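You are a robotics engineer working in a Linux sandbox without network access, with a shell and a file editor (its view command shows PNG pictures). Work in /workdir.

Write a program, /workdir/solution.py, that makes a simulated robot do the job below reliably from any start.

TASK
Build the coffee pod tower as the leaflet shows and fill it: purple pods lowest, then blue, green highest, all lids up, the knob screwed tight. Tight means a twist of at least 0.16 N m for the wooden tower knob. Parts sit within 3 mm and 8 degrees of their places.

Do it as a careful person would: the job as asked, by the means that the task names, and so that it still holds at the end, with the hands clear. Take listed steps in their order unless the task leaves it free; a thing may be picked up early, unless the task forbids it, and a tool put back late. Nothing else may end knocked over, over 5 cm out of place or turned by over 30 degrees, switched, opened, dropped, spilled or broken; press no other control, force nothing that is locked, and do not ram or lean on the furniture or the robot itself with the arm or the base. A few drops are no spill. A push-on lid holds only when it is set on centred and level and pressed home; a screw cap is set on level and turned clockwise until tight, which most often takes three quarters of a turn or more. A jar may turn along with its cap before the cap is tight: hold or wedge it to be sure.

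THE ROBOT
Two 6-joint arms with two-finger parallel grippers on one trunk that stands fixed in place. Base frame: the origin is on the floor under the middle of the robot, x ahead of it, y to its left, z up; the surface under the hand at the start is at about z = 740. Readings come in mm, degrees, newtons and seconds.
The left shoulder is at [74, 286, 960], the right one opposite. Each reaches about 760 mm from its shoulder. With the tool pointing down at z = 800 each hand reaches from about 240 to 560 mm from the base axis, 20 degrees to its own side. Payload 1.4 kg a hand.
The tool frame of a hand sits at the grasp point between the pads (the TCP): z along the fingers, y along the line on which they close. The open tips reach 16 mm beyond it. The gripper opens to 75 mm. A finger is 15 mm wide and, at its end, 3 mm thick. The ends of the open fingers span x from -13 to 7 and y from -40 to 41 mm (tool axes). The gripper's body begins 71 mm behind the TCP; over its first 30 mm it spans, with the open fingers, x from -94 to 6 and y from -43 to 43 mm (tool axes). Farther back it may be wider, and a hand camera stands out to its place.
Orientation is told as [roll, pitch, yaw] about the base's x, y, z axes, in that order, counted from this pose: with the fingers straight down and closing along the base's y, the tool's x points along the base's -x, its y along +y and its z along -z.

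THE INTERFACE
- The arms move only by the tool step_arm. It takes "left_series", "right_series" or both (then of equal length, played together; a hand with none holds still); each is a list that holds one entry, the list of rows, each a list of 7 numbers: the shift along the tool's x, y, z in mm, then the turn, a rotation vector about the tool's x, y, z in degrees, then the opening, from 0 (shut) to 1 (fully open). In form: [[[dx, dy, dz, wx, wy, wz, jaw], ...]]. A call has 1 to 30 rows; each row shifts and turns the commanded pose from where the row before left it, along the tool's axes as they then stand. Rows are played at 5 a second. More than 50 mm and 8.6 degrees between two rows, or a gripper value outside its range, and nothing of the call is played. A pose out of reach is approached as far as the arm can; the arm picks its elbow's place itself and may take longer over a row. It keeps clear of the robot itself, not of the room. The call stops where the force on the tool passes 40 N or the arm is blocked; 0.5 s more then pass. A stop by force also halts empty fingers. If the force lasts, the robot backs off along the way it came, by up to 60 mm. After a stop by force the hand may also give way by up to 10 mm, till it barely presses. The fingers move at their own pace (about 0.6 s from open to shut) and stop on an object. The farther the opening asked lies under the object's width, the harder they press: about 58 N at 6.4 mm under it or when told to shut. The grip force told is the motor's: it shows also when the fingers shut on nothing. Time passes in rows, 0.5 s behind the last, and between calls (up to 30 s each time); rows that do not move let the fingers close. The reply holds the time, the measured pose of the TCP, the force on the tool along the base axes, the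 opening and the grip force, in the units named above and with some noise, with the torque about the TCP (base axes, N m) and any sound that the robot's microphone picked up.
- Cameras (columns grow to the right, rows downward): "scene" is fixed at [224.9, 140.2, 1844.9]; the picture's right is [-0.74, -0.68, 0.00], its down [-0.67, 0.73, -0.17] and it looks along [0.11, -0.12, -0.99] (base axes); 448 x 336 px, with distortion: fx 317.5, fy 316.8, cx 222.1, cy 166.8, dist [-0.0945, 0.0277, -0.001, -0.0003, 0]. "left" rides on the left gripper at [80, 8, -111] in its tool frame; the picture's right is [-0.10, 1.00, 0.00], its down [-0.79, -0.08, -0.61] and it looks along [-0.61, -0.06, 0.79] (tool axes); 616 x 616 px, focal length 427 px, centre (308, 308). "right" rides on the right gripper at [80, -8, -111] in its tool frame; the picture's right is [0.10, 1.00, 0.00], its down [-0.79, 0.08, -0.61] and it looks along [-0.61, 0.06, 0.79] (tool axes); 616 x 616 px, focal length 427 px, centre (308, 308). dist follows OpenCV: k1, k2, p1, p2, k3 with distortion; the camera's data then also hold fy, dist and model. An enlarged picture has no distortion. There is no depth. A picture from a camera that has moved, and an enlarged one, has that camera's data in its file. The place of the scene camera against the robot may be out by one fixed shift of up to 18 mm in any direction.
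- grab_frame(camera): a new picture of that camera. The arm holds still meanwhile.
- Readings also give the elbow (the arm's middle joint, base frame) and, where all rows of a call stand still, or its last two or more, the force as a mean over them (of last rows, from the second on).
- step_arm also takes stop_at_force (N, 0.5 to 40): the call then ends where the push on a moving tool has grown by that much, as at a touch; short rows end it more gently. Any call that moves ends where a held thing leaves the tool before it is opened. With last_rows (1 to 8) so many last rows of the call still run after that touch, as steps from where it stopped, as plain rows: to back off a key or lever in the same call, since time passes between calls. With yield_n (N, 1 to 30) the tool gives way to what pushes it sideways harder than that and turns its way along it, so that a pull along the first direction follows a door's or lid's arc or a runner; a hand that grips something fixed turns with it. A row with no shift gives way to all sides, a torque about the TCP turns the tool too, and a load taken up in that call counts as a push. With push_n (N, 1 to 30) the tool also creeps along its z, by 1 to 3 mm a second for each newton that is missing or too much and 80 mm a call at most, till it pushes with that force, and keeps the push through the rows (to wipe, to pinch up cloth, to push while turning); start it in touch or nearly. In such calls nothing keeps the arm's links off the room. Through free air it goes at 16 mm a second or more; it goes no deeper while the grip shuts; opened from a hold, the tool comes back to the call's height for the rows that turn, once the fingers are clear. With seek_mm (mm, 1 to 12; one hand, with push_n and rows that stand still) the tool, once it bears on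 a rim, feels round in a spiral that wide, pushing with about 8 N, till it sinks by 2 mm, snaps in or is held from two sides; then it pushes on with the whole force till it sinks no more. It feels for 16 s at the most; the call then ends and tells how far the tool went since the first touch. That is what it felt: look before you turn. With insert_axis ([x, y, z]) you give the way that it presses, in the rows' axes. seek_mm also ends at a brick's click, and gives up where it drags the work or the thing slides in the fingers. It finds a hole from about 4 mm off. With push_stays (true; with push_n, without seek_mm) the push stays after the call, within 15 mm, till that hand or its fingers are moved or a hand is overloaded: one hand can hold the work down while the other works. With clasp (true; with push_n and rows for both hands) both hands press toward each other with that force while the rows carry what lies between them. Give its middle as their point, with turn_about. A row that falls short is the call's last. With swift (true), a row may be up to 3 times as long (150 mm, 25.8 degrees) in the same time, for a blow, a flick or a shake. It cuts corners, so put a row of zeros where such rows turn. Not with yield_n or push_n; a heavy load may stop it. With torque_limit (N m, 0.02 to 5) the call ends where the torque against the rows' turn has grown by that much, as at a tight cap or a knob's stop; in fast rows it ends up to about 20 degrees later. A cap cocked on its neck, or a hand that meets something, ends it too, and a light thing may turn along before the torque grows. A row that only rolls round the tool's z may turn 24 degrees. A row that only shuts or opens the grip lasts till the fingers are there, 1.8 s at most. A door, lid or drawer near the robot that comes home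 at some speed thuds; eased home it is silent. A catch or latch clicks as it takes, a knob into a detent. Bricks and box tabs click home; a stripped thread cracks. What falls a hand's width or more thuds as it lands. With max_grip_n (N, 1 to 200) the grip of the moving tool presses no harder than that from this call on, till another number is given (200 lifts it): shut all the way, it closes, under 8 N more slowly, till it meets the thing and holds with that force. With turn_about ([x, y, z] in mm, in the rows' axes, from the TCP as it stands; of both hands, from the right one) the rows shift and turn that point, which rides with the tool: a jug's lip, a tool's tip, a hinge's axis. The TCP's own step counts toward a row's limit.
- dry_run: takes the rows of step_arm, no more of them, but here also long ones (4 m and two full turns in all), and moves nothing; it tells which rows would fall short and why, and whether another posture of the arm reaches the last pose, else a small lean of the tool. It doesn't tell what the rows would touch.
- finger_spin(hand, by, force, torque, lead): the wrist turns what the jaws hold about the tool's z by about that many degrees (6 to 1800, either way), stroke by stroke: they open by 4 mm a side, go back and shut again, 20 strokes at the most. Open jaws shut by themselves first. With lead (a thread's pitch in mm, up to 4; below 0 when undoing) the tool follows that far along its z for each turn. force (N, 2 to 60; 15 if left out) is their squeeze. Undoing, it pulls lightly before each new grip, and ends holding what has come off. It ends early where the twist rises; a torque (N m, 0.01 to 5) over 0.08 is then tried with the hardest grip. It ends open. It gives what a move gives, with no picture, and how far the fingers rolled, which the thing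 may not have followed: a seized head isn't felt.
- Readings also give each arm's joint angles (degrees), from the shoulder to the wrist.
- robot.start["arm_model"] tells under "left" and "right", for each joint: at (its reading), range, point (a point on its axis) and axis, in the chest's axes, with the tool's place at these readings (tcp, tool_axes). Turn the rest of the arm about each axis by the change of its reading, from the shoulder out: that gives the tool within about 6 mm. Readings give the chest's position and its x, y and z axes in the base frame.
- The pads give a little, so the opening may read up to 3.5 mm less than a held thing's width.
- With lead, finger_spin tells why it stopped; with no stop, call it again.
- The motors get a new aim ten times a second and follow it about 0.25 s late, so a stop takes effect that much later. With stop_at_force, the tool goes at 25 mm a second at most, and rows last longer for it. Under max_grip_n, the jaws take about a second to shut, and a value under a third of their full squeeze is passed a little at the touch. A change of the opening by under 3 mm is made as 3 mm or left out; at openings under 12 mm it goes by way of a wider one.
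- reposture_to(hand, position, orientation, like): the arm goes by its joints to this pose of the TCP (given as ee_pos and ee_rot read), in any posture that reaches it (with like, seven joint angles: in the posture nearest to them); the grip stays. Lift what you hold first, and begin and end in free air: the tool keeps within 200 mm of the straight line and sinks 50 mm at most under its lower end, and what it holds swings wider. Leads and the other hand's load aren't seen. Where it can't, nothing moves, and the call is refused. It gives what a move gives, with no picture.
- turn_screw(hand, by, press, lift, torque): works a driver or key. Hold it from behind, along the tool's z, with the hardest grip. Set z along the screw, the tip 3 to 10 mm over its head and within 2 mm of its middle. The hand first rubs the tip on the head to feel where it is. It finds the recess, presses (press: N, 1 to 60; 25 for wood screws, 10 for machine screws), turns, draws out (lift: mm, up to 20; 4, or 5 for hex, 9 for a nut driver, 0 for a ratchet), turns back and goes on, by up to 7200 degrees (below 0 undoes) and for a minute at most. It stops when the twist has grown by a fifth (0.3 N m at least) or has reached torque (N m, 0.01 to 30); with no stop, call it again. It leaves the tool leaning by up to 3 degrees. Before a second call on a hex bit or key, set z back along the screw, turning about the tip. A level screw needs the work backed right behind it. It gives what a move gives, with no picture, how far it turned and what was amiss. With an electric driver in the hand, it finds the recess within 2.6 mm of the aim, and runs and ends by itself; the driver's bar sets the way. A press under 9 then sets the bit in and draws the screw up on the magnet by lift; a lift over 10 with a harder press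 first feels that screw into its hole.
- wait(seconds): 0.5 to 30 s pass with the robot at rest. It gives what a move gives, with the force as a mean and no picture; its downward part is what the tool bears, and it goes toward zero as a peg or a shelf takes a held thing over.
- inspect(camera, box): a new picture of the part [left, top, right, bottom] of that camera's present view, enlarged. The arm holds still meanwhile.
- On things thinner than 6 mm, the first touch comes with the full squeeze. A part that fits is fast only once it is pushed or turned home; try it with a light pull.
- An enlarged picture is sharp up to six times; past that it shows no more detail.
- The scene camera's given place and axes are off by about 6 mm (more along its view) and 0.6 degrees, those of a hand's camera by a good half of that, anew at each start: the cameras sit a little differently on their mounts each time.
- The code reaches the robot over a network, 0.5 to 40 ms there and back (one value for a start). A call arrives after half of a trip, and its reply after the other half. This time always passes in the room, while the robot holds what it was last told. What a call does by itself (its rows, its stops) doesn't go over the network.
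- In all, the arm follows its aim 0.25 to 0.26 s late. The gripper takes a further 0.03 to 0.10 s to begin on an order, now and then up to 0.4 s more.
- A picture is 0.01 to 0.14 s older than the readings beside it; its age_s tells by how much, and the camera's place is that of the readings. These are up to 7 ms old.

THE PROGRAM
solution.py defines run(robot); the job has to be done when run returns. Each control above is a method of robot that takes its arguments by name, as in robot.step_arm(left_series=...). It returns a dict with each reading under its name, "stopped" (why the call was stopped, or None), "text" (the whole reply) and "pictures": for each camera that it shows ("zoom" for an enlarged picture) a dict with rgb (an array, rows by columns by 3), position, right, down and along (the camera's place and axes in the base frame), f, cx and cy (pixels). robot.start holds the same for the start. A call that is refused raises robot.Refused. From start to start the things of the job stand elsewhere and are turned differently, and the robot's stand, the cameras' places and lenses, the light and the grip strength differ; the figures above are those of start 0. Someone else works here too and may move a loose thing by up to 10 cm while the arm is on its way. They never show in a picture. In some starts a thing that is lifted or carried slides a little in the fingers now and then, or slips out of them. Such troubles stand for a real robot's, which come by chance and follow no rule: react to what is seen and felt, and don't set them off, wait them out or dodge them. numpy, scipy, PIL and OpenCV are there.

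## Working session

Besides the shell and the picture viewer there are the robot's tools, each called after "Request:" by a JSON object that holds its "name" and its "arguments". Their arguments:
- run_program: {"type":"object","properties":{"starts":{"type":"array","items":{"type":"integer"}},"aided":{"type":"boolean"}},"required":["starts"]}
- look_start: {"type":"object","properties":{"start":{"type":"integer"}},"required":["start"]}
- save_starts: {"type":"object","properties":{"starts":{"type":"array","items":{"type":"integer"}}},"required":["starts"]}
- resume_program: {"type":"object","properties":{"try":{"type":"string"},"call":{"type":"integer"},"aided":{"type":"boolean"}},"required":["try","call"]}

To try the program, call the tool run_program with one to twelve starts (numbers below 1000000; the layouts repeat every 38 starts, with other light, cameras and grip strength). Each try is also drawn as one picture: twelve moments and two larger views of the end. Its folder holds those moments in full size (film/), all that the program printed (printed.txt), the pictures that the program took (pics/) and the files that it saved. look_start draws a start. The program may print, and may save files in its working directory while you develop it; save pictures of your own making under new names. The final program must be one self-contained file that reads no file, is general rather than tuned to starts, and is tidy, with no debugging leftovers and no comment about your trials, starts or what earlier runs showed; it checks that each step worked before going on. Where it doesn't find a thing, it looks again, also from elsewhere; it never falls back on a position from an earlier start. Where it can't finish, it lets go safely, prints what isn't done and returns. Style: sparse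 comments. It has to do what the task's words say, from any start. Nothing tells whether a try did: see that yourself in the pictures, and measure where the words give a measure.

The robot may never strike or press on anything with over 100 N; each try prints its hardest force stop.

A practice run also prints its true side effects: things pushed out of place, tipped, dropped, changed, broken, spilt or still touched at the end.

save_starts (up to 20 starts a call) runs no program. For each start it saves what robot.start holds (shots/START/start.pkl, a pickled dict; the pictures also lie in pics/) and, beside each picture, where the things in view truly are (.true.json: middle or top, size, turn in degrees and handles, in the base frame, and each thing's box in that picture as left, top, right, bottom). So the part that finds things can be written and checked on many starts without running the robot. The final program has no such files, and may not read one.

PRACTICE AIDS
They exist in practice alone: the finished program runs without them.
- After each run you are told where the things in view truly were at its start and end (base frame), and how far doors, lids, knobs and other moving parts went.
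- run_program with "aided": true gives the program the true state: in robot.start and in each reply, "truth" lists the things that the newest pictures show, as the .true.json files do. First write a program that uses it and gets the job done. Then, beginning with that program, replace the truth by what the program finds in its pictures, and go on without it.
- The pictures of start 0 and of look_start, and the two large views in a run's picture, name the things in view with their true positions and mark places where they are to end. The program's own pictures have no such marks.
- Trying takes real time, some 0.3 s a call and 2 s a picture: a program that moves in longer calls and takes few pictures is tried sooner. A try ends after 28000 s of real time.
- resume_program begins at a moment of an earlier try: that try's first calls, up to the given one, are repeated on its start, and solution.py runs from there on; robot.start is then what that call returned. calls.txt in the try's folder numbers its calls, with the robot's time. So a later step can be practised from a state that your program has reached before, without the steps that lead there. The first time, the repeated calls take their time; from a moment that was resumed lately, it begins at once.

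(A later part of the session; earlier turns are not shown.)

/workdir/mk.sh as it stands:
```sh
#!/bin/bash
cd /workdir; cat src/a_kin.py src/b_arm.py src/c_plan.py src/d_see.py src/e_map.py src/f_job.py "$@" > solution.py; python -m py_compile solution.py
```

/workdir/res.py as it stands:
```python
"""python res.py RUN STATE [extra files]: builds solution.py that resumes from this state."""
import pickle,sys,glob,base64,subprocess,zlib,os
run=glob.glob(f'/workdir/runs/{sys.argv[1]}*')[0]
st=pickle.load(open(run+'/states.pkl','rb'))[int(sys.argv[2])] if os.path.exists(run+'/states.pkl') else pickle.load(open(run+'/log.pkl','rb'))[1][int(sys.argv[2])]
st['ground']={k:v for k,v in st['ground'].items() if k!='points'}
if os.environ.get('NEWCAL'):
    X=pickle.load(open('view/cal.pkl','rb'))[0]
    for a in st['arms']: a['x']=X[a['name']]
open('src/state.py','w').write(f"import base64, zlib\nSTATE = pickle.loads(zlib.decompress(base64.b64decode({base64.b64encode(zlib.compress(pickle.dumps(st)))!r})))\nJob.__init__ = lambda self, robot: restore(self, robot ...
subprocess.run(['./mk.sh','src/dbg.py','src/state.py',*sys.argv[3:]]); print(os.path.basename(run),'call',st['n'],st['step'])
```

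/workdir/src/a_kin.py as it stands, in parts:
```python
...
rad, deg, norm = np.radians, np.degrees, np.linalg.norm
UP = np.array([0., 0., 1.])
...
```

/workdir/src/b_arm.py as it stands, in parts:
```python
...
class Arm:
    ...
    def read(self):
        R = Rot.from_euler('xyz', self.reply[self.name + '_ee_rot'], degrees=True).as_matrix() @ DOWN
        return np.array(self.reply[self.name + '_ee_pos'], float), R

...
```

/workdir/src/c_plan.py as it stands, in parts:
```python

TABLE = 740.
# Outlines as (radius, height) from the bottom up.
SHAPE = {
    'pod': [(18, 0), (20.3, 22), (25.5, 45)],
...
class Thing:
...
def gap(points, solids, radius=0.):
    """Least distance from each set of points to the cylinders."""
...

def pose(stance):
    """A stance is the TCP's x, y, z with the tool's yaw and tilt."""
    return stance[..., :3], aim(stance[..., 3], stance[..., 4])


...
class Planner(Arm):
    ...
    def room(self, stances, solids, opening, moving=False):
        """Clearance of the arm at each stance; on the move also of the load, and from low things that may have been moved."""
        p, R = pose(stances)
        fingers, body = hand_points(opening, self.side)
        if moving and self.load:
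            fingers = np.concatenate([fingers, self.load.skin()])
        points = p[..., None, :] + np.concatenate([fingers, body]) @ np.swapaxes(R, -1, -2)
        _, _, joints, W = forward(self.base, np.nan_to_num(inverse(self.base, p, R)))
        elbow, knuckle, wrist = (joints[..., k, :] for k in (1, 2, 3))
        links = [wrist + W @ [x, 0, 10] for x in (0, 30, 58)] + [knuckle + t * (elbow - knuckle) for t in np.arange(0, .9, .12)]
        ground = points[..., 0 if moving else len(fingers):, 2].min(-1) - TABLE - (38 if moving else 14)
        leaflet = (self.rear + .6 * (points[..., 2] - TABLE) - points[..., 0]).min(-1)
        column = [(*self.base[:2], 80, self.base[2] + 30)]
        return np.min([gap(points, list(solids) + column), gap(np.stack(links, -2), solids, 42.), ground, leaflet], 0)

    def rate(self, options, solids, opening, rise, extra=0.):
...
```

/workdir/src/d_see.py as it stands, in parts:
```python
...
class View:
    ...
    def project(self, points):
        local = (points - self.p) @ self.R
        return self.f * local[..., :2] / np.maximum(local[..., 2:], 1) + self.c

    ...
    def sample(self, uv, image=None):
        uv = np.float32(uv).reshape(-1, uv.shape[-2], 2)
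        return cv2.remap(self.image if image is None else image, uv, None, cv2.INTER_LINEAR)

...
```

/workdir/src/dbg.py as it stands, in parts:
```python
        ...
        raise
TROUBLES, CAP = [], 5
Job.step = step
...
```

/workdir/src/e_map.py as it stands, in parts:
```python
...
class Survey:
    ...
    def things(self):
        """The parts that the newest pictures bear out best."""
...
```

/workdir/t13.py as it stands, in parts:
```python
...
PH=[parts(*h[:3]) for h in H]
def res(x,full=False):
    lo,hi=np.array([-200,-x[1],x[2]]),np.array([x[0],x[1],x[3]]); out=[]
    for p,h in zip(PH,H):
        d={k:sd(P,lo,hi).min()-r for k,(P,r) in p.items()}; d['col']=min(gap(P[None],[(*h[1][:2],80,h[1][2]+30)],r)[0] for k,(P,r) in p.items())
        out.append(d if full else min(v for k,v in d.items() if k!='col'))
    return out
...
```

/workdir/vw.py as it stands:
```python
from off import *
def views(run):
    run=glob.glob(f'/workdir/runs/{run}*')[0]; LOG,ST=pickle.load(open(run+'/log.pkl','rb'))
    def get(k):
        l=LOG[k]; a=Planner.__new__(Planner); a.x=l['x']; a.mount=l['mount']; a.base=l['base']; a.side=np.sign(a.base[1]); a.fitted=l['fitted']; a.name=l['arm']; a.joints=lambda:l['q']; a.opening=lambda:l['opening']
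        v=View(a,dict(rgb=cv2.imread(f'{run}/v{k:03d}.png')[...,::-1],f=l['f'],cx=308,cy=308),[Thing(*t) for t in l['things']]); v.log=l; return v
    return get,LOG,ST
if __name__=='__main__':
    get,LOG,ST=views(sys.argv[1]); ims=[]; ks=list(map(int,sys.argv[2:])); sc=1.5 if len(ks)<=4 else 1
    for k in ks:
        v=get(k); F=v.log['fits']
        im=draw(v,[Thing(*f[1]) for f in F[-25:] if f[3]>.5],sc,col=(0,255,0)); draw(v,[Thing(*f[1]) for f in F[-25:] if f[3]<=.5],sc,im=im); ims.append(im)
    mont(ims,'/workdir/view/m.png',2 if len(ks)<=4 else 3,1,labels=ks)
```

```bash
cd /workdir && ls runs runs/024_start1; cat runs/024_start1/printed.txt | head -60; tail -80 runs/024_start1/spy.txt | cut -c1-260
```

```text
runs:
002_start1
004_start0
005_start0
006_start0
006_start7
007_start0
008_start0
009_start0
010_start0
011_start0
012_start0
013_start0
014_start0
015_start1
015_start2
015_start3
015_start4
015_start5
015_start6
016_start0
017_start0
018_start0
019_start0
020_start0
021_start1
022_start1
023_start1
024_start1
025_start1

runs/024_start1:
calls.txt
film
film.png
log.pkl
pics
printed.txt
solution.py
spy.txt
v000.png
v001.png
v002.png
v003.png
v004.png
v005.png
v006.png
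v007.png
v008.png
v009.png
v010.png
v011.png
v012.png
[state 0 tower 1 call 247 view 2] Trying again: the tier is not where it was
[state 3 tower 3 call 371 view 13] Trying again: out of reach
[state 4 tower 3 call 373 view 13] Trying again: out of reach
[state 5 tower 3 call 375 view 13] Trying again: out of reach
[state 6 tower 3 call 376 view 13] Trying again: it found no way there; nothing moved
[state 7 tower 3 call 378 view 13] out of reach

    arm.travel(stance, self.solids())
    ~~~~~~~~~~^^^^^^^^^^^^^^^^^^^^^^^
  File "solution.py", line 496, in travel
    self.play(path)
    ~~~~~~~~~^^^^^^
  File "solution.py", line 190, in play
    raise Trouble(why)
<run_path>.Trouble: out of reach

During handling of the above exception, another exception occurred:

Traceback (most recent call last):
  File "solution.py", line 1794, in run
    try: _run(spy)
         ~~~~^^^^^
  File "solution.py", line 1708, in run
    job.work()
    ~~~~~~~~^^
  File "solution.py", line 1812, in resume
    def resume(self): self.build()
                      ~~~~~~~~~~^^
  File "solution.py", line 1688, in build
    self.step()
    ~~~~~~~~~^^
  File "solution.py", line 1782, in step
    if len(TROUBLES) > CAP: print(e); raise RuntimeError('debug cap')
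                                      ^^^^^^^^^^^^^^^^^^^^^^^^^^^^^^^
RuntimeError: debug cap

calls 378 views 13 time 516.4 cpu 13 tower 3
348 step_arm l rows 1 [0.9 0.  2.3 0.1 0.1 0. ] jaw 0.00  t 478.8 F [1.6, -1.3, 0.0] T -0.03 open 49.3 13.3 p [401.  104.1 799.4] 
## < sink 0.57
## < enter [401.5 104.1 808.3]
349 step_arm l rows 2 [0. 0. 0. 0. 0. 0.] jaw 0.85  t 480.1 F [0.2, -0.6, 0.5] T 0.0 open 64.2 0.0 p [401.2 103.7 798.7] 
350 step_arm l rows 2 [ -6.4  -1.3 -32.3  -0.    0.    0. ] jaw 0.85  t 481.0 F [0.1, 0.1, -1.5] T 0.01 open 64.2 0.0 p [399.  105.7 826.9] 
## < put <purple pod [403.4 103.7 760. ] lean 0.0 yaw 0.0>
## > confirm (left, <purple pod [403.4 103.7 760. ] lean 0.0 yaw 0.0>)
351 step_arm l rows 1 [0. 0. 0. 0. 0. 0.] jaw 0.85  t 481.7 F [1.0, 0.0, -0.8] T 0.03 open 64.2 0.0 p [398.7 105.3 826.4] 
352 grab_frame l rows 0  jaw 0.00 {'camera': 'left'}
## view 11 [-29.8 393.9 830.4   9.9  -9.3]
## < align [0.7 0.  0.4]
##    follow <purple pod [403.6 102.8 760.5] lean 0.1 yaw 0.0> moved [-0.5 -0.9  0.1] seen 0.90 share 0.95
## STATE 3 tower 3 call 352 t 481.7 cpu 8
## > add (purple pod)
## > search (purple pod)
## > take (plan(6.1 right <purple pod [ 432.6 -132.5  743.8] lean 0.9 yaw -0.2> [ 24.2 406.6 785.5  15.8 -40. ]))
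353 step_arm r rows 2 [0. 0. 0. 0. 0. 0.] jaw 0.85 {'max_grip_n': 200} t 484.5 F [-0.6, 0.5, 0.4] T 0.0 open 64.2 0.1 p [ 144.7 -481.6 1009.5] 
354 step_arm l rows 19 [  96.1  514.2 -222.4  -11.5    3.2  -84.7] jaw 0.85  t 489.5 F [1.1, 1.2, 0.7] T 0.06 open 64.2 0.2 p [ 146.5  481.5 1008. ] 
355 step_arm r rows 19 [-163.6  482.2  228.7  -38.8  -43.6  -94.1] jaw 0.85  t 493.9 F [-0.1, 0.3, 0.5] T -0.02 open 64.2 0.1 p [ 429.4 -134.2  836.5] 
356 step_arm r rows 1 [-0.7 -0.1  0.6 -0.1 -0.  -0.2] jaw 0.85  t 494.6 F [-0.9, -1.2, -0.1] T -0.03 open 64.2 0.0 p [ 429.9 -133.8  835.4] 
357 step_arm r rows 1 [0. 0. 0. 0. 0. 0.] jaw 0.85  t 495.3 F [-1.0, 0.5, 0.7] T 0.02 open 64.2 0.0 p [ 429.9 -133.8  835.4] 
358 grab_frame l rows 0  jaw 0.00 {'camera': 'right'}
## view 12 [ 24.2 406.6 835.5  15.8 -40. ]
##    follow <purple pod [ 428.4 -133.2  744.3] lean 0.1 yaw -0.2> moved [-4.2 -0.7  0.6] seen 0.99 share 0.78
##    follow <green pod [514.2 -37.4 743.6] lean 0.3 yaw -0.1> moved [ 0.2  2.6 -0.4] seen 1.00 share 0.00
359 step_arm r rows 1 [ 2.   1.5 -2.5 -0.   0.   0. ] jaw 0.85  t 496.5 F [0.7, -0.1, -0.6] T -0.02 open 64.2 0.1 p [ 427.7 -134.5  834.1] 
## > sink ([ 427.4 -134.1  786.1], R)
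360 step_arm r rows 3 [12.6  0.6 14.2  0.1 -0.2  0.1] jaw 0.85  t 497.6 F [-1.2, -0.1, 1.8] T -0.04 open 64.2 0.1 p [ 428.2 -133.8  818.8] 
361 step_arm r rows 2 [8.9 0.3 9.5 0.  0.1 0. ] jaw 0.85  t 498.6 F [0.2, -1.3, 2.0] T -0.01 open 64.2 0.1 p [ 427.2 -133.7  805.5] 
362 step_arm r rows 1 [ 5.2 -0.1  5.8  0.   0.2  0.1] jaw 0.85  t 499.3 F [-0.1, 0.1, 0.5] T 0.01 open 64.2 0.0 p [ 426.2 -134.6  796.7] 
363 step_arm r rows 1 [ 2.3 -0.1  3.6  0.1 -0.2 -0.1] jaw 0.85  t 500.0 F [1.5, -0.3, 0.3] T 0.06 open 64.2 0.0 p [ 428.  -133.5  793.1] 
364 step_arm r rows 1 [ 2.2 -0.   1.8  0.  -0.  -0. ] jaw 0.85  t 500.7 F [0.1, 0.2, 0.6] T 0.0 open 64.2 0.0 p [ 427.9 -133.2  791.1] 
365 step_arm r rows 1 [ 2.  -0.2  1.5  0.1  0.1  0. ] jaw 0.85  t 501.4 F [-0.2, -1.0, 1.0] T 0.03 open 64.2 0.1 p [ 428.1 -133.5  788.4] 
366 step_arm r rows 1 [ 2.  -0.   1.5  0.   0.  -0. ] jaw 0.85  t 502.1 F [0.3, -1.1, 2.8] T 0.05 open 64.2 0.1 p [ 427.1 -133.6  785.9] 
## < sink -0.11
367 step_arm r rows 2 [0. 0. 0. 0. 0. 0.] jaw 0.00 {'max_grip_n': 12} t 504.1 F [0.5, -0.3, 0.0] T 0.01 open 49.9 15.5 p [ 427.2 -134.1  785.5] 
368 step_arm r rows 2 [0. 0. 0. 0. 0. 0.] jaw 0.00 {'max_grip_n': 12} t 505.0 F [0.2, -1.0, 0.1] T 0.02 open 49.9 15.7 p [ 427.2 -134.1  785.5] 
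369 step_arm r rows 4 [-34.   -1.2 -38.9  -0.    0.1   0. ] jaw 0.00  t 506.3 F [1.6, 0.4, -2.1] T -0.01 open 49.9 15.4 p [ 423.7 -135.5  831.4] 
## > put (right, (<pod [345.7 144.8 760. ] lean 0.0 yaw 0.0>, <pod [304.6  87.1 760. ] lean 0.0 yaw 0.0>, <pod [362.2  46.  760. ] lean 0.0 yaw 0.0>), True)
## > exact (right, [303.1  86.2 832.2  20.  -40.4], <pod [304.6  87.1 760. ] lean 0.0 yaw 0.0>, True)
370 step_arm r rows 16 [  9.7 264.7  -5.9  11.3  -2.4  16.4] jaw 0.00  t 510.0 F [-1.4, -3.0, -0.6] T -0.02 open 49.9 15.7 p [295.6  77.8 835.6] ["right hand out of reach, approached as far as the arm can: row 15 (row 15: the arm would meet the robot's body; s
371 reposture_to r rows 0  jaw 0.00 {'hand': 'right', 'position': [300.7, 83.3, 844.1], 'orientation': [2.8, -43.8, 15.2], 'like': [65.3, 26.6, 0.0, 110.8, 8.9, 119.9, 39.7]} t 510.7 F [-0.3, 0.1, 0.0] T -0.05 open 49.9 15.5 p [295.4  78.  836. ] 
## ! exact Trouble('out of reach')
## ! put Trouble('out of reach')
## ! add Trouble('out of reach')
## STATE 4 tower 3 call 371 t 510.7 cpu 12
## > add (purple pod)
## > put (right, (<pod [345.7 144.8 760. ] lean 0.0 yaw 0.0>, <pod [304.6  87.1 760. ] lean 0.0 yaw 0.0>, <pod [362.2  46.  760. ] lean 0.0 yaw 0.0>), True)
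## > exact (right, [303.1  86.2 832.2  20.  -40.4], <pod [304.6  87.1 760. ] lean 0.0 yaw 0.0>, True)
372 step_arm r rows 2 [-4.6  5.7  9.2  0.5  0.1  0.1] jaw 0.00  t 511.6 F [-0.6, 0.5, 0.6] T -0.03 open 49.9 15.4 p [295.4  77.9 835.9] ["right hand out of reach, approached as far as the arm can: row 1 (row 1: the arm would meet the robot's body; short by 12.
373 reposture_to r rows 0  jaw 0.00 {'hand': 'right', 'position': [300.5, 83.5, 844.4], 'orientation': [2.8, -43.8, 15.2], 'like': [65.4, 26.6, 0.0, 110.9, 8.8, 119.9, 39.7]} t 512.3 F [0.3, -0.8, -0.5] T -0.01 open 49.9 15.4 p [295.4  77.9 835.9] 
## ! exact Trouble('out of reach')
## ! put Trouble('out of reach')
## ! add Trouble('out of reach')
## STATE 5 tower 3 call 373 t 512.3 cpu 12
## > add (purple pod)
## > put (right, (<pod [345.7 144.8 760. ] lean 0.0 yaw 0.0>, <pod [304.6  87.1 760. ] lean 0.0 yaw 0.0>, <pod [362.2  46.  760. ] lean 0.0 yaw 0.0>), True)
## > exact (right, [303.1  86.2 832.2  20.  -40.4], <pod [304.6  87.1 760. ] lean 0.0 yaw 0.0>, True)
374 step_arm r rows 2 [-4.5  5.5  9.5  0.5  0.1  0.1] jaw 0.00  t 513.2 F [0.1, 0.6, 0.8] T -0.04 open 49.9 15.3 p [295.9  77.7 835.8] ["right hand out of reach, approached as far as the arm can: row 1 (row 1: the arm would meet the robot's body; short by 10.0
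375 reposture_to r rows 0  jaw 0.00 {'hand': 'right', 'position': [301.0, 83.2, 844.3], 'orientation': [2.8, -43.8, 15.2], 'like': [65.3, 26.6, 0.0, 110.8, 8.9, 119.9, 39.7]} t 513.9 F [0.5, 0.3, -0.8] T 0.0 open 49.9 15.5 p [295.7  77.8 836.1] 
## ! exact Trouble('out of reach')
## ! put Trouble('out of reach')
## ! add Trouble('out of reach')
## STATE 6 tower 3 call 375 t 513.9 cpu 12
## > add (purple pod)
## > put (right, (<pod [345.7 144.8 760. ] lean 0.0 yaw 0.0>, <pod [304.6  87.1 760. ] lean 0.0 yaw 0.0>, <pod [362.2  46.  760. ] lean 0.0 yaw 0.0>), True)
## > exact (right, [303.1  86.2 832.2  20.  -40.4], <pod [304.6  87.1 760. ] lean 0.0 yaw 0.0>, True)
376 step_arm r rows 2 [-4.3  5.9  9.2  0.5  0.1  0.1] jaw 0.00  t 514.8 F [-0.9, -2.7, 1.4] T 0.02 open 49.9 15.4 p [293.9  78.8 835.7] ["right hand out of reach, approached as far as the arm can: row 1 (row 1: the arm would meet the robot's body; short by 10.
## ! exact Refused('it found no way there; nothing moved')
## ! put Refused('it found no way there; nothing moved')
## ! add Refused('it found no way there; nothing moved')
## STATE 7 tower 3 call 376 t 514.8 cpu 12
## > add (purple pod)
## > put (right, (<pod [345.7 144.8 760. ] lean 0.0 yaw 0.0>, <pod [304.6  87.1 760. ] lean 0.0 yaw 0.0>, <pod [362.2  46.  760. ] lean 0.0 yaw 0.0>), True)
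## > exact (right, [303.1  86.2 832.2  20.  -40.4], <pod [304.6  87.1 760. ] lean 0.0 yaw 0.0>, True)
377 step_arm r rows 2 [-5.6  4.1 10.2  0.7  0.1  0.2] jaw 0.00  t 515.7 F [-0.6, -0.1, -0.6] T -0.01 open 49.9 15.0 p [295.4  77.8 835.7] ["right hand out of reach, approached as far as the arm can: row 1 (row 1: the arm would meet the robot's body; short by 1
378 reposture_to r rows 0  jaw 0.00 {'hand': 'right', 'position': [300.5, 83.3, 844.2], 'orientation': [2.8, -43.8, 15.2], 'like': [65.3, 26.6, 0.0, 110.8, 8.9, 119.9, 39.7]} t 516.4 F [-0.3, -0.6, -0.4] T 0.02 open 49.9 15.6 p [295.1  77.9 835.9] 
## ! exact Trouble('out of reach')
## ! put Trouble('out of reach')
## ! add Trouble('out of reach')
```

```bash
cd /workdir && cat >> t13.py <<'E'
print('--- mast')
for h,p,d in zip(H,PH,res(x,True)):
    if min(d.values())>10:
        o={k:(np.hypot(P[:,0],P[:,1]).min()-r) for k,(P,r) in p.items()}; k=min(o,key=o.get); P=p[k][0]
        print(h[0],h[3],k,'%.0f'%o[k],P[np.hypot(P[:,0],P[:,1]).argmin()],'col %.0f'%d['col'])
E
OMP_NUM_THREADS=1 python t13.py | sed -n '/--- mast/,$p'
```

```text
--- mast
left [110.   457.21 992.55  66.11 -40.  ] fore 113 [  21.17  153.37 1134.05] col 16
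left [  74.     33.04  966.04 -168.65    0.  ] wrist -11 [  31.     -4.06 1144.69] col 60
left [  62.     14.65  987.13 -113.74    0.  ] fing 2 [  -1.52    1.49 1008.59] col 60
left [  74.     -1.41 1004.35 -130.53  -10.  ] fing 0 [  -0.08   -0.47 1051.63] col 60
left [  74.    -17.38  942.17 -162.56  -10.  ] body 4 [   0.99    3.73 1045.09] col 60
left [  86.     47.27 1006.42 -127.27    0.  ] fing 4 [   1.26   -3.54 1060.94] col 60
left [  62.     78.68  906.27 -122.21    0.  ] wrist -3 [  36.57  -14.84 1084.64] col 60
left [158.   235.27 894.08 -47.83  10.  ] body 218 [156.18 152.44 949.54] col 20
left [194.   278.31 932.83 -24.05 -10.  ] fore 264 [  48.66  302.06 1183.3 ] col 27
left [  62.     76.18  959.38 -118.18    0.  ] body 7 [   1.79    6.29 1025.95] col 60
left [  98.   -112.06  986.5   -31.54  -40.  ] fore 6 [  45.34  -15.49 1214.44] col 60
left [170.   327.96 936.86  16.77   0.  ] fore 246 [  13.3   288.12 1196.81] col 29
right [ 74.   -76.22 963.05 143.02  10.  ] wrist -16 [  25.81   -1.17 1127.7 ] col 60
right [ 62.    74.72 951.35 188.25   0.  ] fore -7 [  34.7     7.03 1198.08] col 60
right [122.    14.33 982.26  -8.42 -40.  ] cam 13 [   3.8    12.14 1015.66] col 60
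right [ 122.   -378.76  942.8   -63.47    0.  ] fore 211 [  20.98 -251.68 1192.14] col 15
right [ 62.   -77.   928.41 107.16   0.  ] body 2 [  1.6    1.44 995.09] col 60
right [ 74.    35.88 918.44 177.64   0.  ] fore -1 [  40.79    7.2  1168.34] col 60
right [  74.     -5.24 1007.56  170.04    0.  ] fore -3 [  39.3     1.45 1250.53] col 60
```

```bash
cd /workdir && python - <<'E'
import re
s=open('src/c_plan.py').read()
s=s.replace('''        column = [(*self.base[:2], 80, self.base[2] + 30)]
        return np.min([gap(points, list(solids) + column), gap(np.stack(links, -2), solids, 42.), ground, leaflet], 0)
''','''        links, solids = np.stack(links, -2), [*solids, MAST]
        column = (*self.base[:2], 80, self.base[2] + 30)
        return np.min([gap(points, solids + [column]), gap(links, solids, 42.), over_plate(points), over_plate(links) - 42, ground, leaflet], 0)
''')
s=s.replace('''def pose(stance):''','''def over_plate(points):
    """Least distance from each set of points to the plate that carries the arms."""
    ahead, over = points[..., 0] - PLATE[0], points[..., 2] - PLATE[1]
    return np.where((ahead > 0) & (over > 0), np.hypot(ahead, over), np.maximum(ahead, over)).min(-1)


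def pose(stance):''')
s=s.replace('''TABLE = 740.
''','''TABLE = 740.
PLATE, MAST = (168., 872.), (0., 0., 30., 2000.)
''')
open('src/c_plan.py','w').write(s)
E
cat t2.py
```

```text
from off import *
# offline planning check on surveyed layouts
for s in sys.argv[1:]:
    G,T,X=pickle.load(open(f'view/ground{s}.pkl','rb')); r=Rb(); r.start=pickle.load(open(f'shots/{s}/start.pkl','rb')); J=Job(r); J.ground=Ground.__new__(Ground); J.ground.__dict__=G
    for a,x in zip(J.arms,X): a.x=x
    J.loose=[Thing(*t) for t in T]; Planner.rear=J.ground.back+25; J.choose_site(); foot=J.foot(); t0=time.time()
    print(s,'site',J.site,'r',[apart(J.site,a.base).round() for a in J.arms],'post reach',J.left.reach(np.array([lifted(J.at_post(foot.p),35),J.at_post(foot.p,0,70,-25),J.at_post(J.site,33),J.at_post(J.site,-33),J.at_post(J.site,0,70,-25)])))
    def do(plan,target):
        a=plan.arm; g=grips(plan.thing)[plan.hold][plan.index]; J.move(a,lifted(g,HOVER)); J.loose.remove(plan.thing); a.load=plan.thing.seen_from(*pose(g))
        a.jaw=0; a.reply=dict(a.reply); a.reply[a.name+'_opening']=GRASP[a.load.kind].width; c,st,t=J.landing(a,a.load,target); t1=time.time(); J.move(a,lifted(st,J.entry(t)+22)); a.reply[a.name+'_opening']=GRASP[a.load.kind].opening; a.load=None
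        print('   ',plan.thing,plan.thing.p[:2].round(),a.name,round(plan.cost,1),a.polar(g)[[1,3,4]].round(),a.polar(st)[[1,3]].round(),t.p.round(),round(time.time()-t1,1)); t.colour=plan.thing.colour; return t
    def play(self,path,rest=0,**k):
        if len(path): self.goal=path[-1]
    Arm.play=play
    try:
        while True:
            strays=[t for t in J.loose if t is not foot and J.hinders(t.p,t)]
            if not strays: break
            plan,spot=J.relay(strays); J.loose.append(do(plan,[spot]))
        foot.p=J.site; foot.R=turn(2,rad(np.random.uniform(0,90))); J.loose.remove(foot); J.tower=[foot]; print('yaw',bearing(foot.R[:,0]))
        for name in STEPS:
            while True:
                targets=J.places(name.split()[-1]); things=[t for t in J.loose if str(t)==name]
                plan=min((J.plan(t,targets) for t in things),key=lambda plan: plan.cost+apart(plan.thing.p,J.site)/150)
                if plan.arm: J.tower.append(do(plan,targets)); break
                plan,spot=J.relay(sorted(things,key=lambda t:apart(t.p,J.site)),targets); print('  relay',end=''); J.loose.append(do(plan,[spot]))
    except Exception as e:
        import traceback; traceback.print_exc(limit=-1); tb=sys.exc_info()[2]
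        while tb.tb_next: tb=tb.tb_next
        L=tb.tb_frame.f_locals
        if 'near' in L:
            a=L['self']; print(a.name,L['a'],L['b'],L['near'],len(L['nodes']),len(L['checked']),np.isinf(L['cost']).sum(),np.isinf(L['cost'][0]).sum(),np.isinf(L['cost'][1]).sum(), a.reach(L['ends']))
            for e in L['ends']: S=np.array([lifted(e,z) for z in range(0,200,20)]); print(a.room(S,L['solids'],L['opening'],True),a.reach(S))
    print(time.time()-t0)
```

```bash
cd /workdir && ls view/*.pkl; OMP_NUM_THREADS=1 python t2.py 1 2 2>&1 | cut -c1-200
```

```text
view/cal.pkl
view/ground1.pkl
view/ground2.pkl
view/ground3.pkl
view/ground4.pkl
view/ground5.pkl
view/ground6.pkl
view/marks.pkl
Traceback (most recent call last):
  File "/workdir/t2.py", line 24, in <module>
    plan=min((J.plan(t,targets) for t in things),key=lambda plan: plan.cost+apart(plan.thing.p,J.site)/150)
ValueError: min() iterable argument is empty
1 site [346. 100. 740.] r [np.float64(349.0), np.float64(492.0)] post reach [57.72 52.77 48.53 48.35 44.73]
    green pod [350.  78.] right 5.3 [475.  -3. -20.] [521.   0.] [514. -40. 744.] 0.1
yaw 38.98415454336706
    tier [533. 280.] left 6.4 [437. -34. -40.] [326. -54.] [346. 100. 756.] 0.1
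    purple pod [351. -54.] left 5.0 [457. -40.   0.] [374.  -8.] [341.  50. 760.] 0.1
    purple pod [ 430. -130.] right 6.2 [406. -25.   0.] [468.  70.] [296. 105. 760.] 1.9
    purple pod [ 434. -292.] right 10.6 [372.  19.   0.] [ 519. -100.] [396.  95. 760.] 1.9
  relay    purple pod [ 529. -224.] right 3.9 [472.   1. -10.] [377.  -1.] [346. -52. 744.] 0.1
    purple pod [346. -52.] left 6.5 [452.  11. -40.] [327. -63.] [351. 150. 760.] 0.6
    sleeve [ 469. -356.] right 5.5 [411.  -2. -30.] [489.  -4.] [346. 100. 778.] 0.1
    tier [361. 287.] left 6.4 [266. -52. -40.] [327. -69.] [346. 100. 818.] 0.1
    blue pod [431. -53.] right 5.2 [444. -14. -40.] [447.  19.] [341.  50. 822.] 0.1
    blue pod [ 352. -211.] right 6.3 [304.  43. -10.] [469.  90.] [296. 105. 822.] 0.1
    blue pod [ 510. -129.] left 8.5 [620.  -6. -40.] [327. -73.] [351. 150. 822.] 0.2
    blue pod [ 579. -357.] right 10.3 [520.  -4. -20.] [517. -50.] [396.  95. 822.] 0.1
    sleeve [ 347. -370.] right 5.7 [293.  -6. -30.] [489.  -4.] [346. 100. 840.] 0.1
    tier [539. 451.] left 5.0 [456.  -2. -40.] [304.   3.] [346. 100. 880.] 0.1
    green pod [ 351. -131.] right 4.2 [334.  -0. -20.] [447.  19.] [341.  50. 884.] 0.1
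    green pod [514. -40.] left 6.5 [566. -33. -30.] [305.  10.] [296. 105. 884.] 0.2
    green pod [ 354. -290.] right 5.7 [292.  -2. -30.] [517. -30.] [396.  95. 884.] 0.2
    green pod [ 600. -176.] right 8.2 [552.  -3. -30.] [534.  23.] [351. 150. 884.] 2.7
    sleeve [589. -79.] right 11.1 [570.  -3. -30.] [489. -14.] [346. 100. 902.] 0.2
    washer [422. 433.] left 4.2 [385.  -0. -10.] [348.  -5.] [346. 100. 942.] 0.2
    knob [313. 452.] left 4.5 [295. -21. -10.] [350.   5.] [346. 100. 950.] 0.2
35.86394715309143
2 site [382. 188. 740.] r [np.float64(341.0), np.float64(585.0)] post reach [60.47 48.52 43.97 43.95 40.41]
    purple pod [409. 148.] left 4.1 [378.   3. -10.] [408.  -9.] [370.  32. 744.] 0.0
yaw 25.276184394128965
    tier [403. 368.] left 6.5 [305.  21. -40.] [288. -16.] [382. 188. 756.] 0.1
    purple pod [370.  32.] left 4.8 [408. -39.   0.] [344.  41.] [399. 235. 760.] 4.4
    purple pod [449. -42.] right 7.3 [465.   7. -40.] [535.  15.] [365. 141. 760.] 0.1
    purple pod [ 445. -199.] left 10.5 [628.   2. -40.] [289. -11.] [335. 205. 760.] 2.3
  relay    purple pod [ 609. -133.] right 6.4 [572.   3. -30.] [453.   3.] [370.  32. 744.] 0.1
    purple pod [370.  32.] left 6.8 [408. -39. -10.] [389. -21.] [429. 171. 760.] 0.3
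    sleeve [607.   6.] left 8.0 [618.  -2. -40.] [338.  -1.] [382. 188. 778.] 0.1
    tier [576. 357.] left 6.9 [491. -75. -40.] [288. -16.] [382. 188. 818.] 0.1
    blue pod [450.  36.] left 4.1 [469.   4. -10.] [389. -21.] [429. 171. 822.] 0.1
    blue pod [ 368. -120.] right 6.1 [355.  20. -40.] [535.   5.] [365. 141. 822.] 0.1
    blue pod [529. -44.] left 7.0 [580. -24. -40.] [289. -11.] [335. 205. 822.] 0.4
  relay    blue pod [ 524. -200.] right 4.6 [473.  -2. -10.] [495.  -2.] [430.  32. 744.] 0.2
    blue pod [430.  32.] left 5.1 [455.  16. -10.] [345.  81.] [399. 235. 822.] 0.5
  relay    sleeve [606. -62.] right 6.9 [593.  -4. -30.] [436.  21.] [346.  32. 744.] 0.1
    sleeve [346.  32.] left 4.7 [389.   3. -30.] [338.  -1.] [382. 188. 840.] 0.1
    tier [586. 532.] left 5.9 [525.   5. -40.] [288. -16.] [382. 188. 880.] 0.1
    green pod [369. -41.] left 4.1 [458.  -2. -10.] [289.  -1.] [335. 205. 884.] 0.2
    green pod [530.  35.] left 5.4 [537.  20. -20.] [389.  -1.] [429. 171. 884.] 0.1
    green pod [ 448. -122.] right 6.2 [425.  -5. -30.] [535.  15.] [365. 141. 884.] 0.1
    green pod [ 365. -197.] left 8.4 [582.  -2. -30.] [345.  81.] [399. 235. 884.] 0.7
  relay    sleeve [ 369. -277.] right 3.8 [308.  -4. -20.] [410.   4.] [346.  -4. 744.] 0.2
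    sleeve [346.  -4.] left 8.5 [416.  -3. -20.] [340. -41.] [382. 188. 902.] 0.2
    washer [394. 533.] left 4.5 [404.  -5. -20.] [338.  -1.] [382. 188. 942.] 0.1
33.920111894607544
```

```bash
cd /workdir && sed -i 's/TROUBLES, CAP = \[\], 5/TROUBLES, CAP = [], 7/' src/dbg.py && python res.py 024 3
```

```text
024_start1 call 352 3
```

Request:
{"name": "resume_program", "arguments": {"try": "024_start1", "call": 352, "aided": true}}

```text
start 1: the program ran to its end; ended at 721 s after 209 calls; force stops 0; side effects: none; picture: runs/026_start1/film.png
truly, at the start (base frame, mm): pod tower foot middle [527.0, 85.0, 851.0], turned -94.0 degrees; black tier middle [549.0, 445.0, 755.0], turned -92.0 degrees; purple pod middle [357.0, -59.0, 766.0], turned -90.0 degrees; purple pod middle [436.0, -138.0, 766.0], turned -20.0 degrees; purple pod middle [436.0, -296.0, 766.0], turned 50.0 degrees; purple pod middle [530.0, -230.0, 766.0], turned 82.0 degrees; chrome sleeve middle [593.0, -87.0, 764.0], turned -90.0 degrees; black tier middle [542.0, 273.0, 755.0], turned -92.0 degrees; blue pod middle [357.0, -217.0, 766.0], turned -65.0 degrees; blue pod middle [436.0, -59.0, 766.0], turned 5.0 degrees; blue pod middle [515.0, -138.0, 766.0], turned 75.0 degrees; blue pod middle [583.0, -362.0, 762.0], turned -170.0 degrees; chrome sleeve middle [474.0, -363.0, 760.0], turned -49.0 degrees; black tier middle [370.0, 280.0, 755.0], turned -92.0 degrees; green pod middle [357.0, -138.0, 766.0], turned -40.0 degrees; green pod middle [357.0, -296.0, 766.0], turned 30.0 degrees
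truly, at the end (base frame, mm): pod tower foot middle [363.0, 91.0, 851.0], turned -125.0 degrees; black tier middle [549.0, 445.0, 755.0], turned -92.0 degrees; purple pod middle [412.0, 99.0, 782.0], turned -60.0 degrees; purple pod middle [371.0, 40.0, 782.0], turned 30.0 degrees; purple pod middle [314.0, 83.0, 782.0], turned 178.0 degrees; purple pod middle [356.0, 139.0, 782.0], turned 55.0 degrees; chrome sleeve middle [593.0, -87.0, 764.0], turned -90.0 degrees; black tier middle [363.0, 91.0, 767.0], turned -126.0 degrees; blue pod middle [357.0, -217.0, 766.0], turned -65.0 degrees; blue pod middle [436.0, -59.0, 766.0], turned 5.0 degrees; blue pod middle [515.0, -138.0, 766.0], turned 75.0 degrees; blue pod middle [583.0, -362.0, 762.0], turned -170.0 degrees; chrome sleeve middle [362.0, 91.0, 798.0], turned 11.0 degrees; black tier middle [393.0, 338.0, 755.0], turned -92.0 degrees; green pod middle [357.0, -138.0, 766.0], turned -40.0 degrees; green pod middle [357.0, -296.0, 766.0], turned 30.0 degrees
[state 4 tower 6 call 561 view 16] Trying again: the sleeve sits wrongly
[state 5 tower 6 call 561 view 16] Trying again: there is no way to move the sleeve
[state 6 tower 6 call 561 view 16] Trying again: there is no way to move the sleeve
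[state 7 tower 6 call 561 view 16] Trying again: there is no way to move the sleeve
[state 8 tower 6 call 561 view 16] Trying again: there is no way to move the sleeve
[state 9 tower 6 call 561 view 16] Trying again: there is no way to move the sleeve
[state 10 tower 6 call 561 view 16] Trying again: there is no way to move the sleeve
[state 11 tower 6 call 561 view 16] there is no way to move the sleeve
File "solution.py", line 1758, in g
    try: r = f(self, *a, **k)
             ~^^^^^^^^^^^^^^^
  File "solution.py", line 1294, in relay
    raise Trouble(f'there is no way to move the {things[0]}')
<run_path>.Trouble: there is no way to move the sleeve

During handling of the above exception, another exception occurred:

Traceback (most recent call last):
  File "solution.py", line 1802, in run
    try: _run(spy)
         ~~~~^^^^^
  File "solution.py", line 1716, in run
    job.work()
    ~~~~~~~~^^
  File "solution.py", line 1820, in resume
    def resume(self): self.build()
                      ~~~~~~~~~~^^
  File "solution.py", line 1696, in build
    self.step()
    ~~~~~~~~~^^
  File "solution.py", line 1790, in step
    if len(TROUBLES) > CAP: print(e); raise RuntimeError('debug cap')
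                                      ^^^^^^^^^^^^^^^^^^^^^^^^^^^^^^^
RuntimeError: debug cap

calls 561 views 16 time 720.6 cpu 46 tower 6
```

```bash
cd /workdir; grep -n -v "step_arm" runs/026_start1/spy.txt | cut -c1-220 | sed -n '1,400p' | awk 'NR>95' | head -90
```

```text
201:## > search (purple pod)
202:## > take (plan(6.0 left <purple pod [346. -52. 744.] lean 0.0 yaw -0.1> [-51.  452.4 785.7  31.  -40. ]))
208:471 grab_frame l rows 0  jaw 0.00 {'camera': 'left'}
209:## view 8 [-51.  452.3 835.7  31.  -40. ]
210:##    follow <blue pod [ 352.9 -211.4  743. ] lean 0.4 yaw -0.2> moved [ 0.6  0.7 -0.4] seen 0.56 share 0.47
211:##    follow <purple pod [345.  -51.  743.6] lean 0.1 yaw -0.1> moved [-1.   1.  -0.4] seen 0.98 share 0.78
213:## > sink ([343.5 -50.6 785.3], R)
221:## < sink -1.29
225:## > put (left, (<pod [345.7 144.8 760. ] lean 0.0 yaw 0.0>), True)
226:## > exact (left, [345.4 146.3 831.4 -80.  -39.9], <pod [345.7 144.8 760. ] lean 0.0 yaw 0.0>, True)
230:486 grab_frame l rows 0  jaw 0.00 {'camera': 'left'}
231:## view 9 [-28.3 324.4 831.4 -51.7 -39.9]
232:## > gauge (view)
233:##    follow <purple pod [346.6 144.9 791.7] lean 0.3 yaw -60.4> moved [-0.  -0.1 -0.4] seen 0.86 share 0.00
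234:##    follow <purple pod [346.8 147.1 788.2] lean 5.2 yaw -60.3> moved [0.2 2.  0.1] seen 0.90 share 0.00
235:##    follow <purple pod [346.5 145.1 791.7] lean 0.4 yaw -60.5> moved [ 0.7 -4.2 -0.6] seen 0.86 share 0.00
236:##    follow <purple pod [345.7 145.  792.5] lean 3.6 yaw -60.4> moved [-1.6  4.3  0.2] seen 0.82 share 0.00
237:##    follow <purple pod [347.4 143.8 782.6] lean 3.0 yaw -60.4> moved [ 0.8 -1.2 -1.5] seen 0.92 share 0.00
238:##    follow <purple pod [346.3 148.1 791.2] lean 12.6 yaw -60.0> moved [ 1.3 -6.2 -2. ] seen 0.78 share 0.00
239:##    follow <purple pod [345.9 142.4 794.1] lean 7.4 yaw -60.3> moved [-2.2  6.6  1. ] seen 0.82 share 0.00
240:##    follow <purple pod [346.6 138.4 782.7] lean 2.4 yaw -60.2> moved [  1.  -12.4  -5.9] seen 0.92 share 0.27
241:##    follow <purple pod [347.2 135.2 787. ] lean 8.7 yaw -60.3> moved [-0.3 -4.2 -1.5] seen 0.89 share 0.31
242:##    follow <purple pod [348.2 147.9 780.8] lean 5.5 yaw -60.4> moved [1.6 2.9 1.8] seen 0.88 share 0.00
243:## < align [ 1.   1.9 -0.2]
244:## < exact ([346.5 148.1 800.2], R)
245:## > lower (left, <pod [345.7 144.8 760. ] lean 0.0 yaw 0.0>, [346.5 148.1 800.2], R)
246:## > enter (left, [346.5 148.1 809.2], R, 9)
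248:## > sink ([346.5 148.1 813.2], R)
254:## < sink -0.38
258:## > sink ([346.5 148.1 799.7], R, 4, 4)
263:## < sink 0.51
264:## < enter [346.5 148.1 809.2]
267:## < put <purple pod [345.7 144.8 760. ] lean 0.0 yaw 0.0>
268:## > confirm (left, <purple pod [345.7 144.8 760. ] lean 0.0 yaw 0.0>)
270:503 grab_frame l rows 0  jaw 0.00 {'camera': 'left'}
271:## view 10 [-27.9 324.4 831.2 -52.3 -39.9]
272:## < align [ 0.1  2.5 -0.2]
273:##    follow <purple pod [346.6 146.7 760.3] lean 0.3 yaw 0.0> moved [ 0.8 -0.7  0.5] seen 0.89 share 0.84
274:## STATE 4 tower 6 call 503 t 658.8 cpu 19
275:## > add (sleeve)
276:## > search (sleeve)
277:## > take (plan(5.6 right <sleeve [ 468.8 -357.8  743. ] lean 0.1 yaw -0.1> [ -8.  410.6 780.3  -2.  -30. ]))
285:511 grab_frame l rows 0  jaw 0.00 {'camera': 'right'}
286:## view 11 [ -8.  410.6 830.3  -2.  -30. ]
287:##    follow <sleeve [ 469.  -357.3  741.1] lean 0.1 yaw -0.1> moved [ 0.2  0.5 -1.8] seen 1.00 share 0.73
289:## > sink ([ 466.5 -356.8  778.5], R)
297:## < sink -0.77
301:## > put (right, (<sleeve [354.   95.4 778. ] lean 0.0 yaw 54.5>), True)
302:## > exact (right, [ 351.8   92.5 1019.2   50.   -29.8], <sleeve [354.   95.4 778. ] lean 0.0 yaw 54.5>, True)
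303:## > sight (right, [ 351.8   92.5 1019.2   50.   -29.8], <sleeve [354.   95.4 778. ] lean 0.0 yaw 54.5>)
308:527 grab_frame l rows 0  jaw 0.00 {'camera': 'right'}
309:## view 12 [  62.5  500.3 1019.3  -12.5  -29.8]
310:## > gauge (view)
311:##    follow <sleeve [293.8 146.5 984. ] lean 0.2 yaw 60.0> moved [ 1.3  0.6 -0.3] seen 0.60 share 0.80
312:## < gauge <sleeve [13.4 -0.5 33.3] lean 150.4 yaw 168.5>
313:## < post ([-0.3  0.9  0. ], -0.10)
316:530 grab_frame l rows 0  jaw 0.00 {'camera': 'right'}
317:## view 13 [  44.   491.  1019.3    6.   -29.8]
318:## > gauge (view)
319:##    follow <sleeve [415.8  45.3 982.8] lean 0.3 yaw 59.9> moved [ 1.   0.6 -0.2] seen 0.60 share 0.90
320:## < gauge <sleeve [13.5 -0.3 33.1] lean 150.4 yaw 168.5>
321:## < post ([-1.   0.1  0. ], 0.50)
326:535 grab_frame l rows 0  jaw 0.00 {'camera': 'right'}
327:## view 14 [  53.4  489.2 1019.3   -3.4  -29.8]
328:## > gauge (view)
329:##    follow <sleeve [355.2  96.4 982.1] lean 0.2 yaw 60.1> moved [ 1.2  0.7 -0.4] seen 0.60 share 0.90
330:## < gauge <sleeve [13.4 -0.3 33.4] lean 150.3 yaw 168.5>
331:## < post ([-0.8  0.6  0. ], -1.30)
332:## < sight [ 0.4 -1.   0. ]
333:## < exact ([351.1  91.  813.6], R)
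334:## > lower (right, <sleeve [354.   95.4 778. ] lean 0.0 yaw 54.5>, [351.1  91.  813.6], R)
335:## > enter (right, [351.1  91.  997.6], R, 9)
337:## > sink ([ 351.1   91.  1001.6], R)
342:## < sink 0.12
343:## > sink ([351.1  91.  988.1], R, 4, 4)
348:## < sink 0.71
349:## < enter [351.1  91.  997.6]
350:## > slide (901.07, 15)
363:## < slide -0.10
366:## < put <sleeve [354.   95.4 778. ] lean 0.0 yaw 54.5>
367:## > confirm (right, <sleeve [354.   95.4 778. ] lean 0.0 yaw 54.5>)
370:561 grab_frame l rows 0  jaw 0.00 {'camera': 'right'}
371:## view 15 [ 54.2 444.  973.9  -0.8 -10. ]
372:## < align [-1.5  0.7  0.4]
373:##    follow <sleeve [351.9  95.7 778.2] lean 0.0 yaw 54.5> moved [-0.6 -0.4 -0.2] seen 0.20 share 0.00
374:##    follow <sleeve [350.2  93.4 783.5] lean 0.1 yaw 54.5> moved [-2.2 -2.6 -0.9] seen 0.46 share 0.92
375:## ! confirm Trouble('the sleeve sits wrongly')
376:## ! add Trouble('the sleeve sits wrongly')
377:## STATE 5 tower 6 call 561 t 720.6 cpu 21
378:## > add (sleeve)
```

```bash
cd /workdir && OMP_NUM_THREADS=1 python vw.py 026 9 10 14 15
```

```text
(no output)
```

View /workdir/view/m.png

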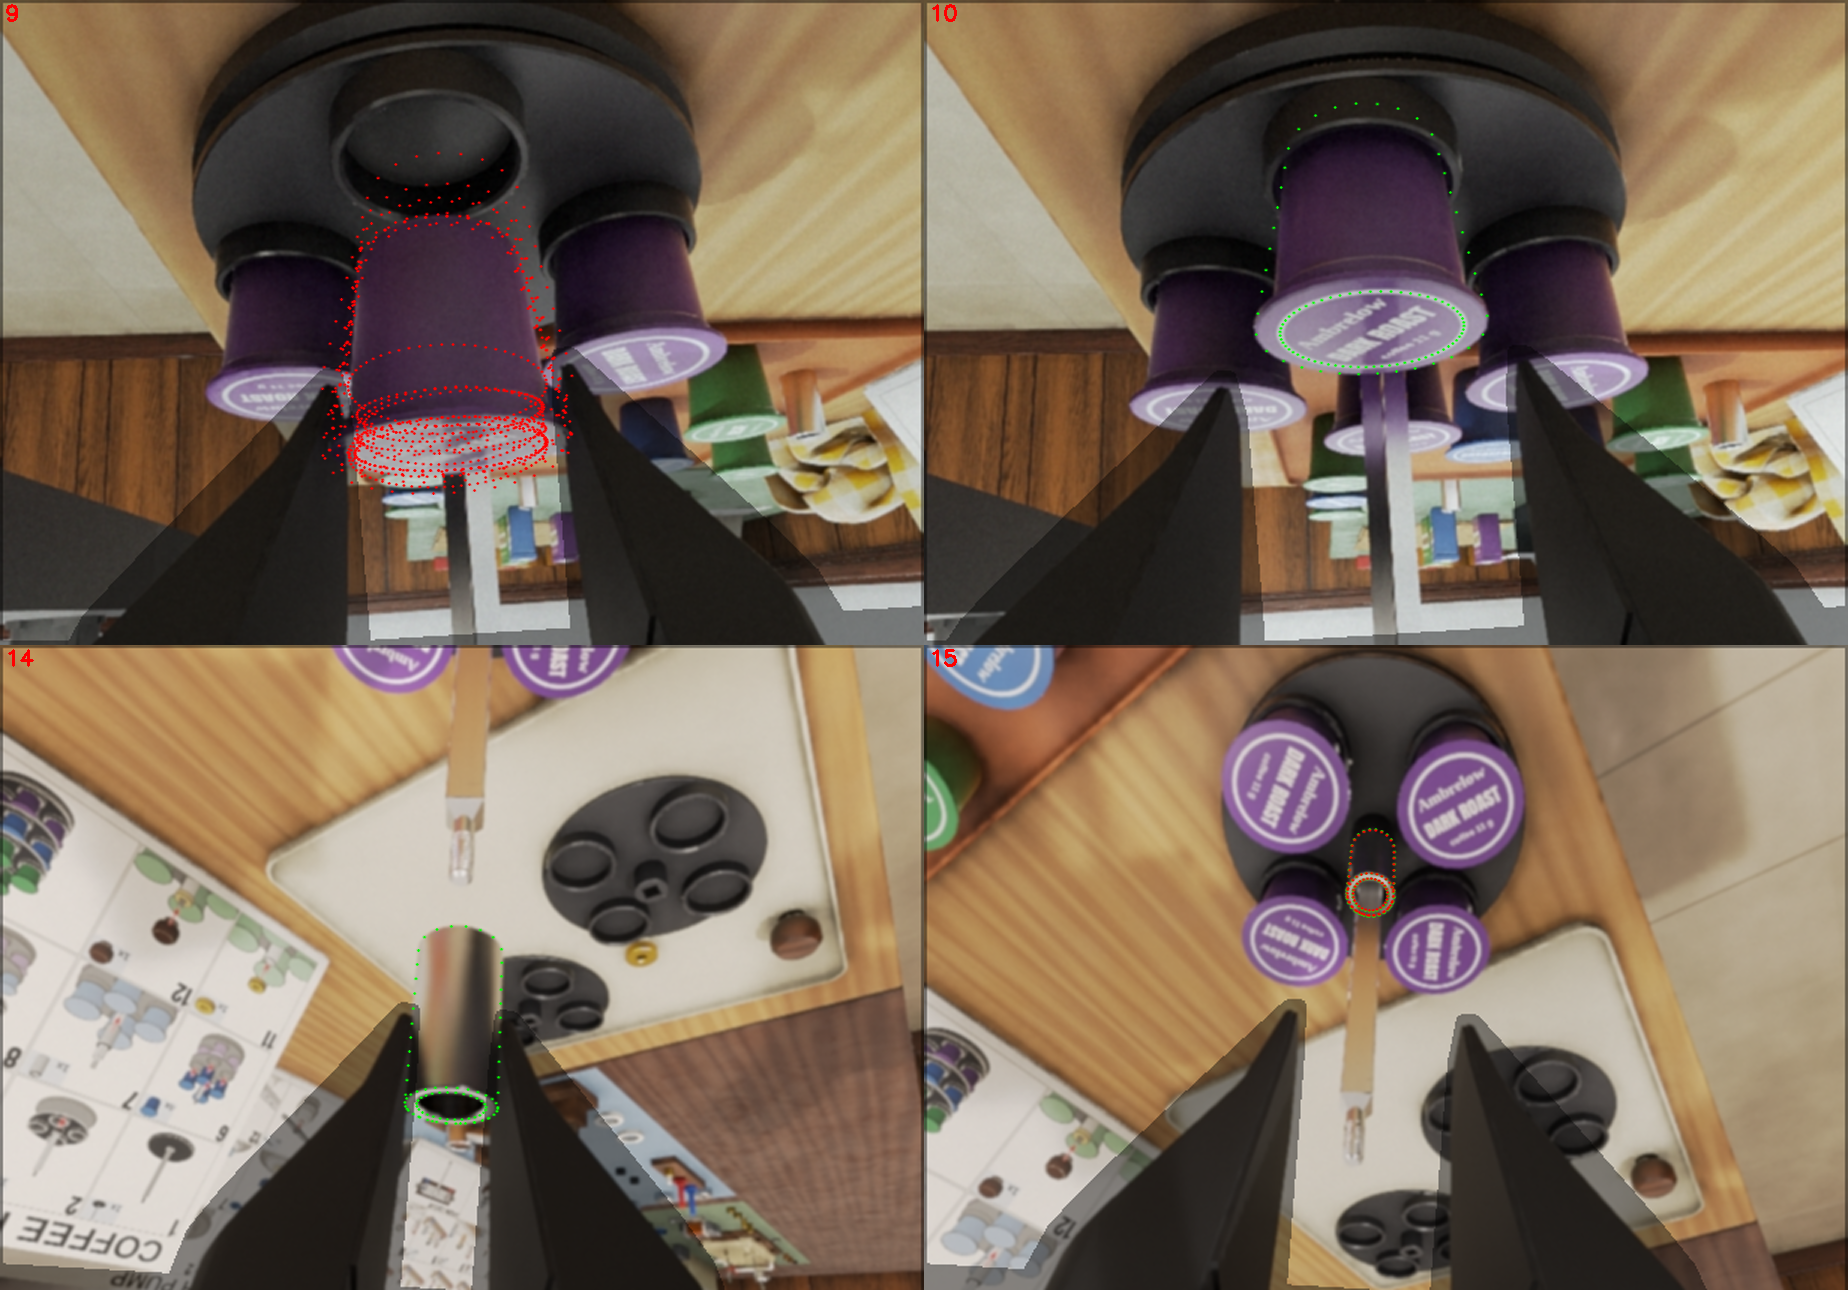

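```bash
cd /workdir && cat > t14.py <<'E'
from vw import *
get,LOG,ST=views('026')
ims=[]
for k,sel in ((9,'held'),(10,'last'),(8,'pick')):
    v=get(k)
    t=v.things[-1] if sel=='held' else Thing(*v.log['fits'][-1][1])
    if sel=='held': t=Thing(*v.log['fits'][0][1])
    # half widths of the body in the thing's frame
    across=np.cross(UP,t.p-v.p); across/=norm(across)
    hs=np.arange(-6,52,.1); xs=np.arange(-32,32,.1)
    P=t.p+xs[None,:,None]*across+hs[::-1,None,None]*t.R[:,2]
    im=np.uint8(v.sample(v.project(P)))[...,::-1].copy(); im=np.uint8(255*(im/255.)**.7)
    for r in (18,20,22,24,26):
        for s in (-1,1): cv2.line(im,(320+s*r*10,0),(320+s*r*10,580),(0,255,255),1)
    for h in (0,10,20,30,40,45): cv2.line(im,(0,520-h*10),(640,520-h*10),(0,255,0),1)
    ims.append(im)
cv2.imwrite('view/m.png',np.hstack(ims))
E
OMP_NUM_THREADS=1 python t14.py
```

```text
(no output)
```

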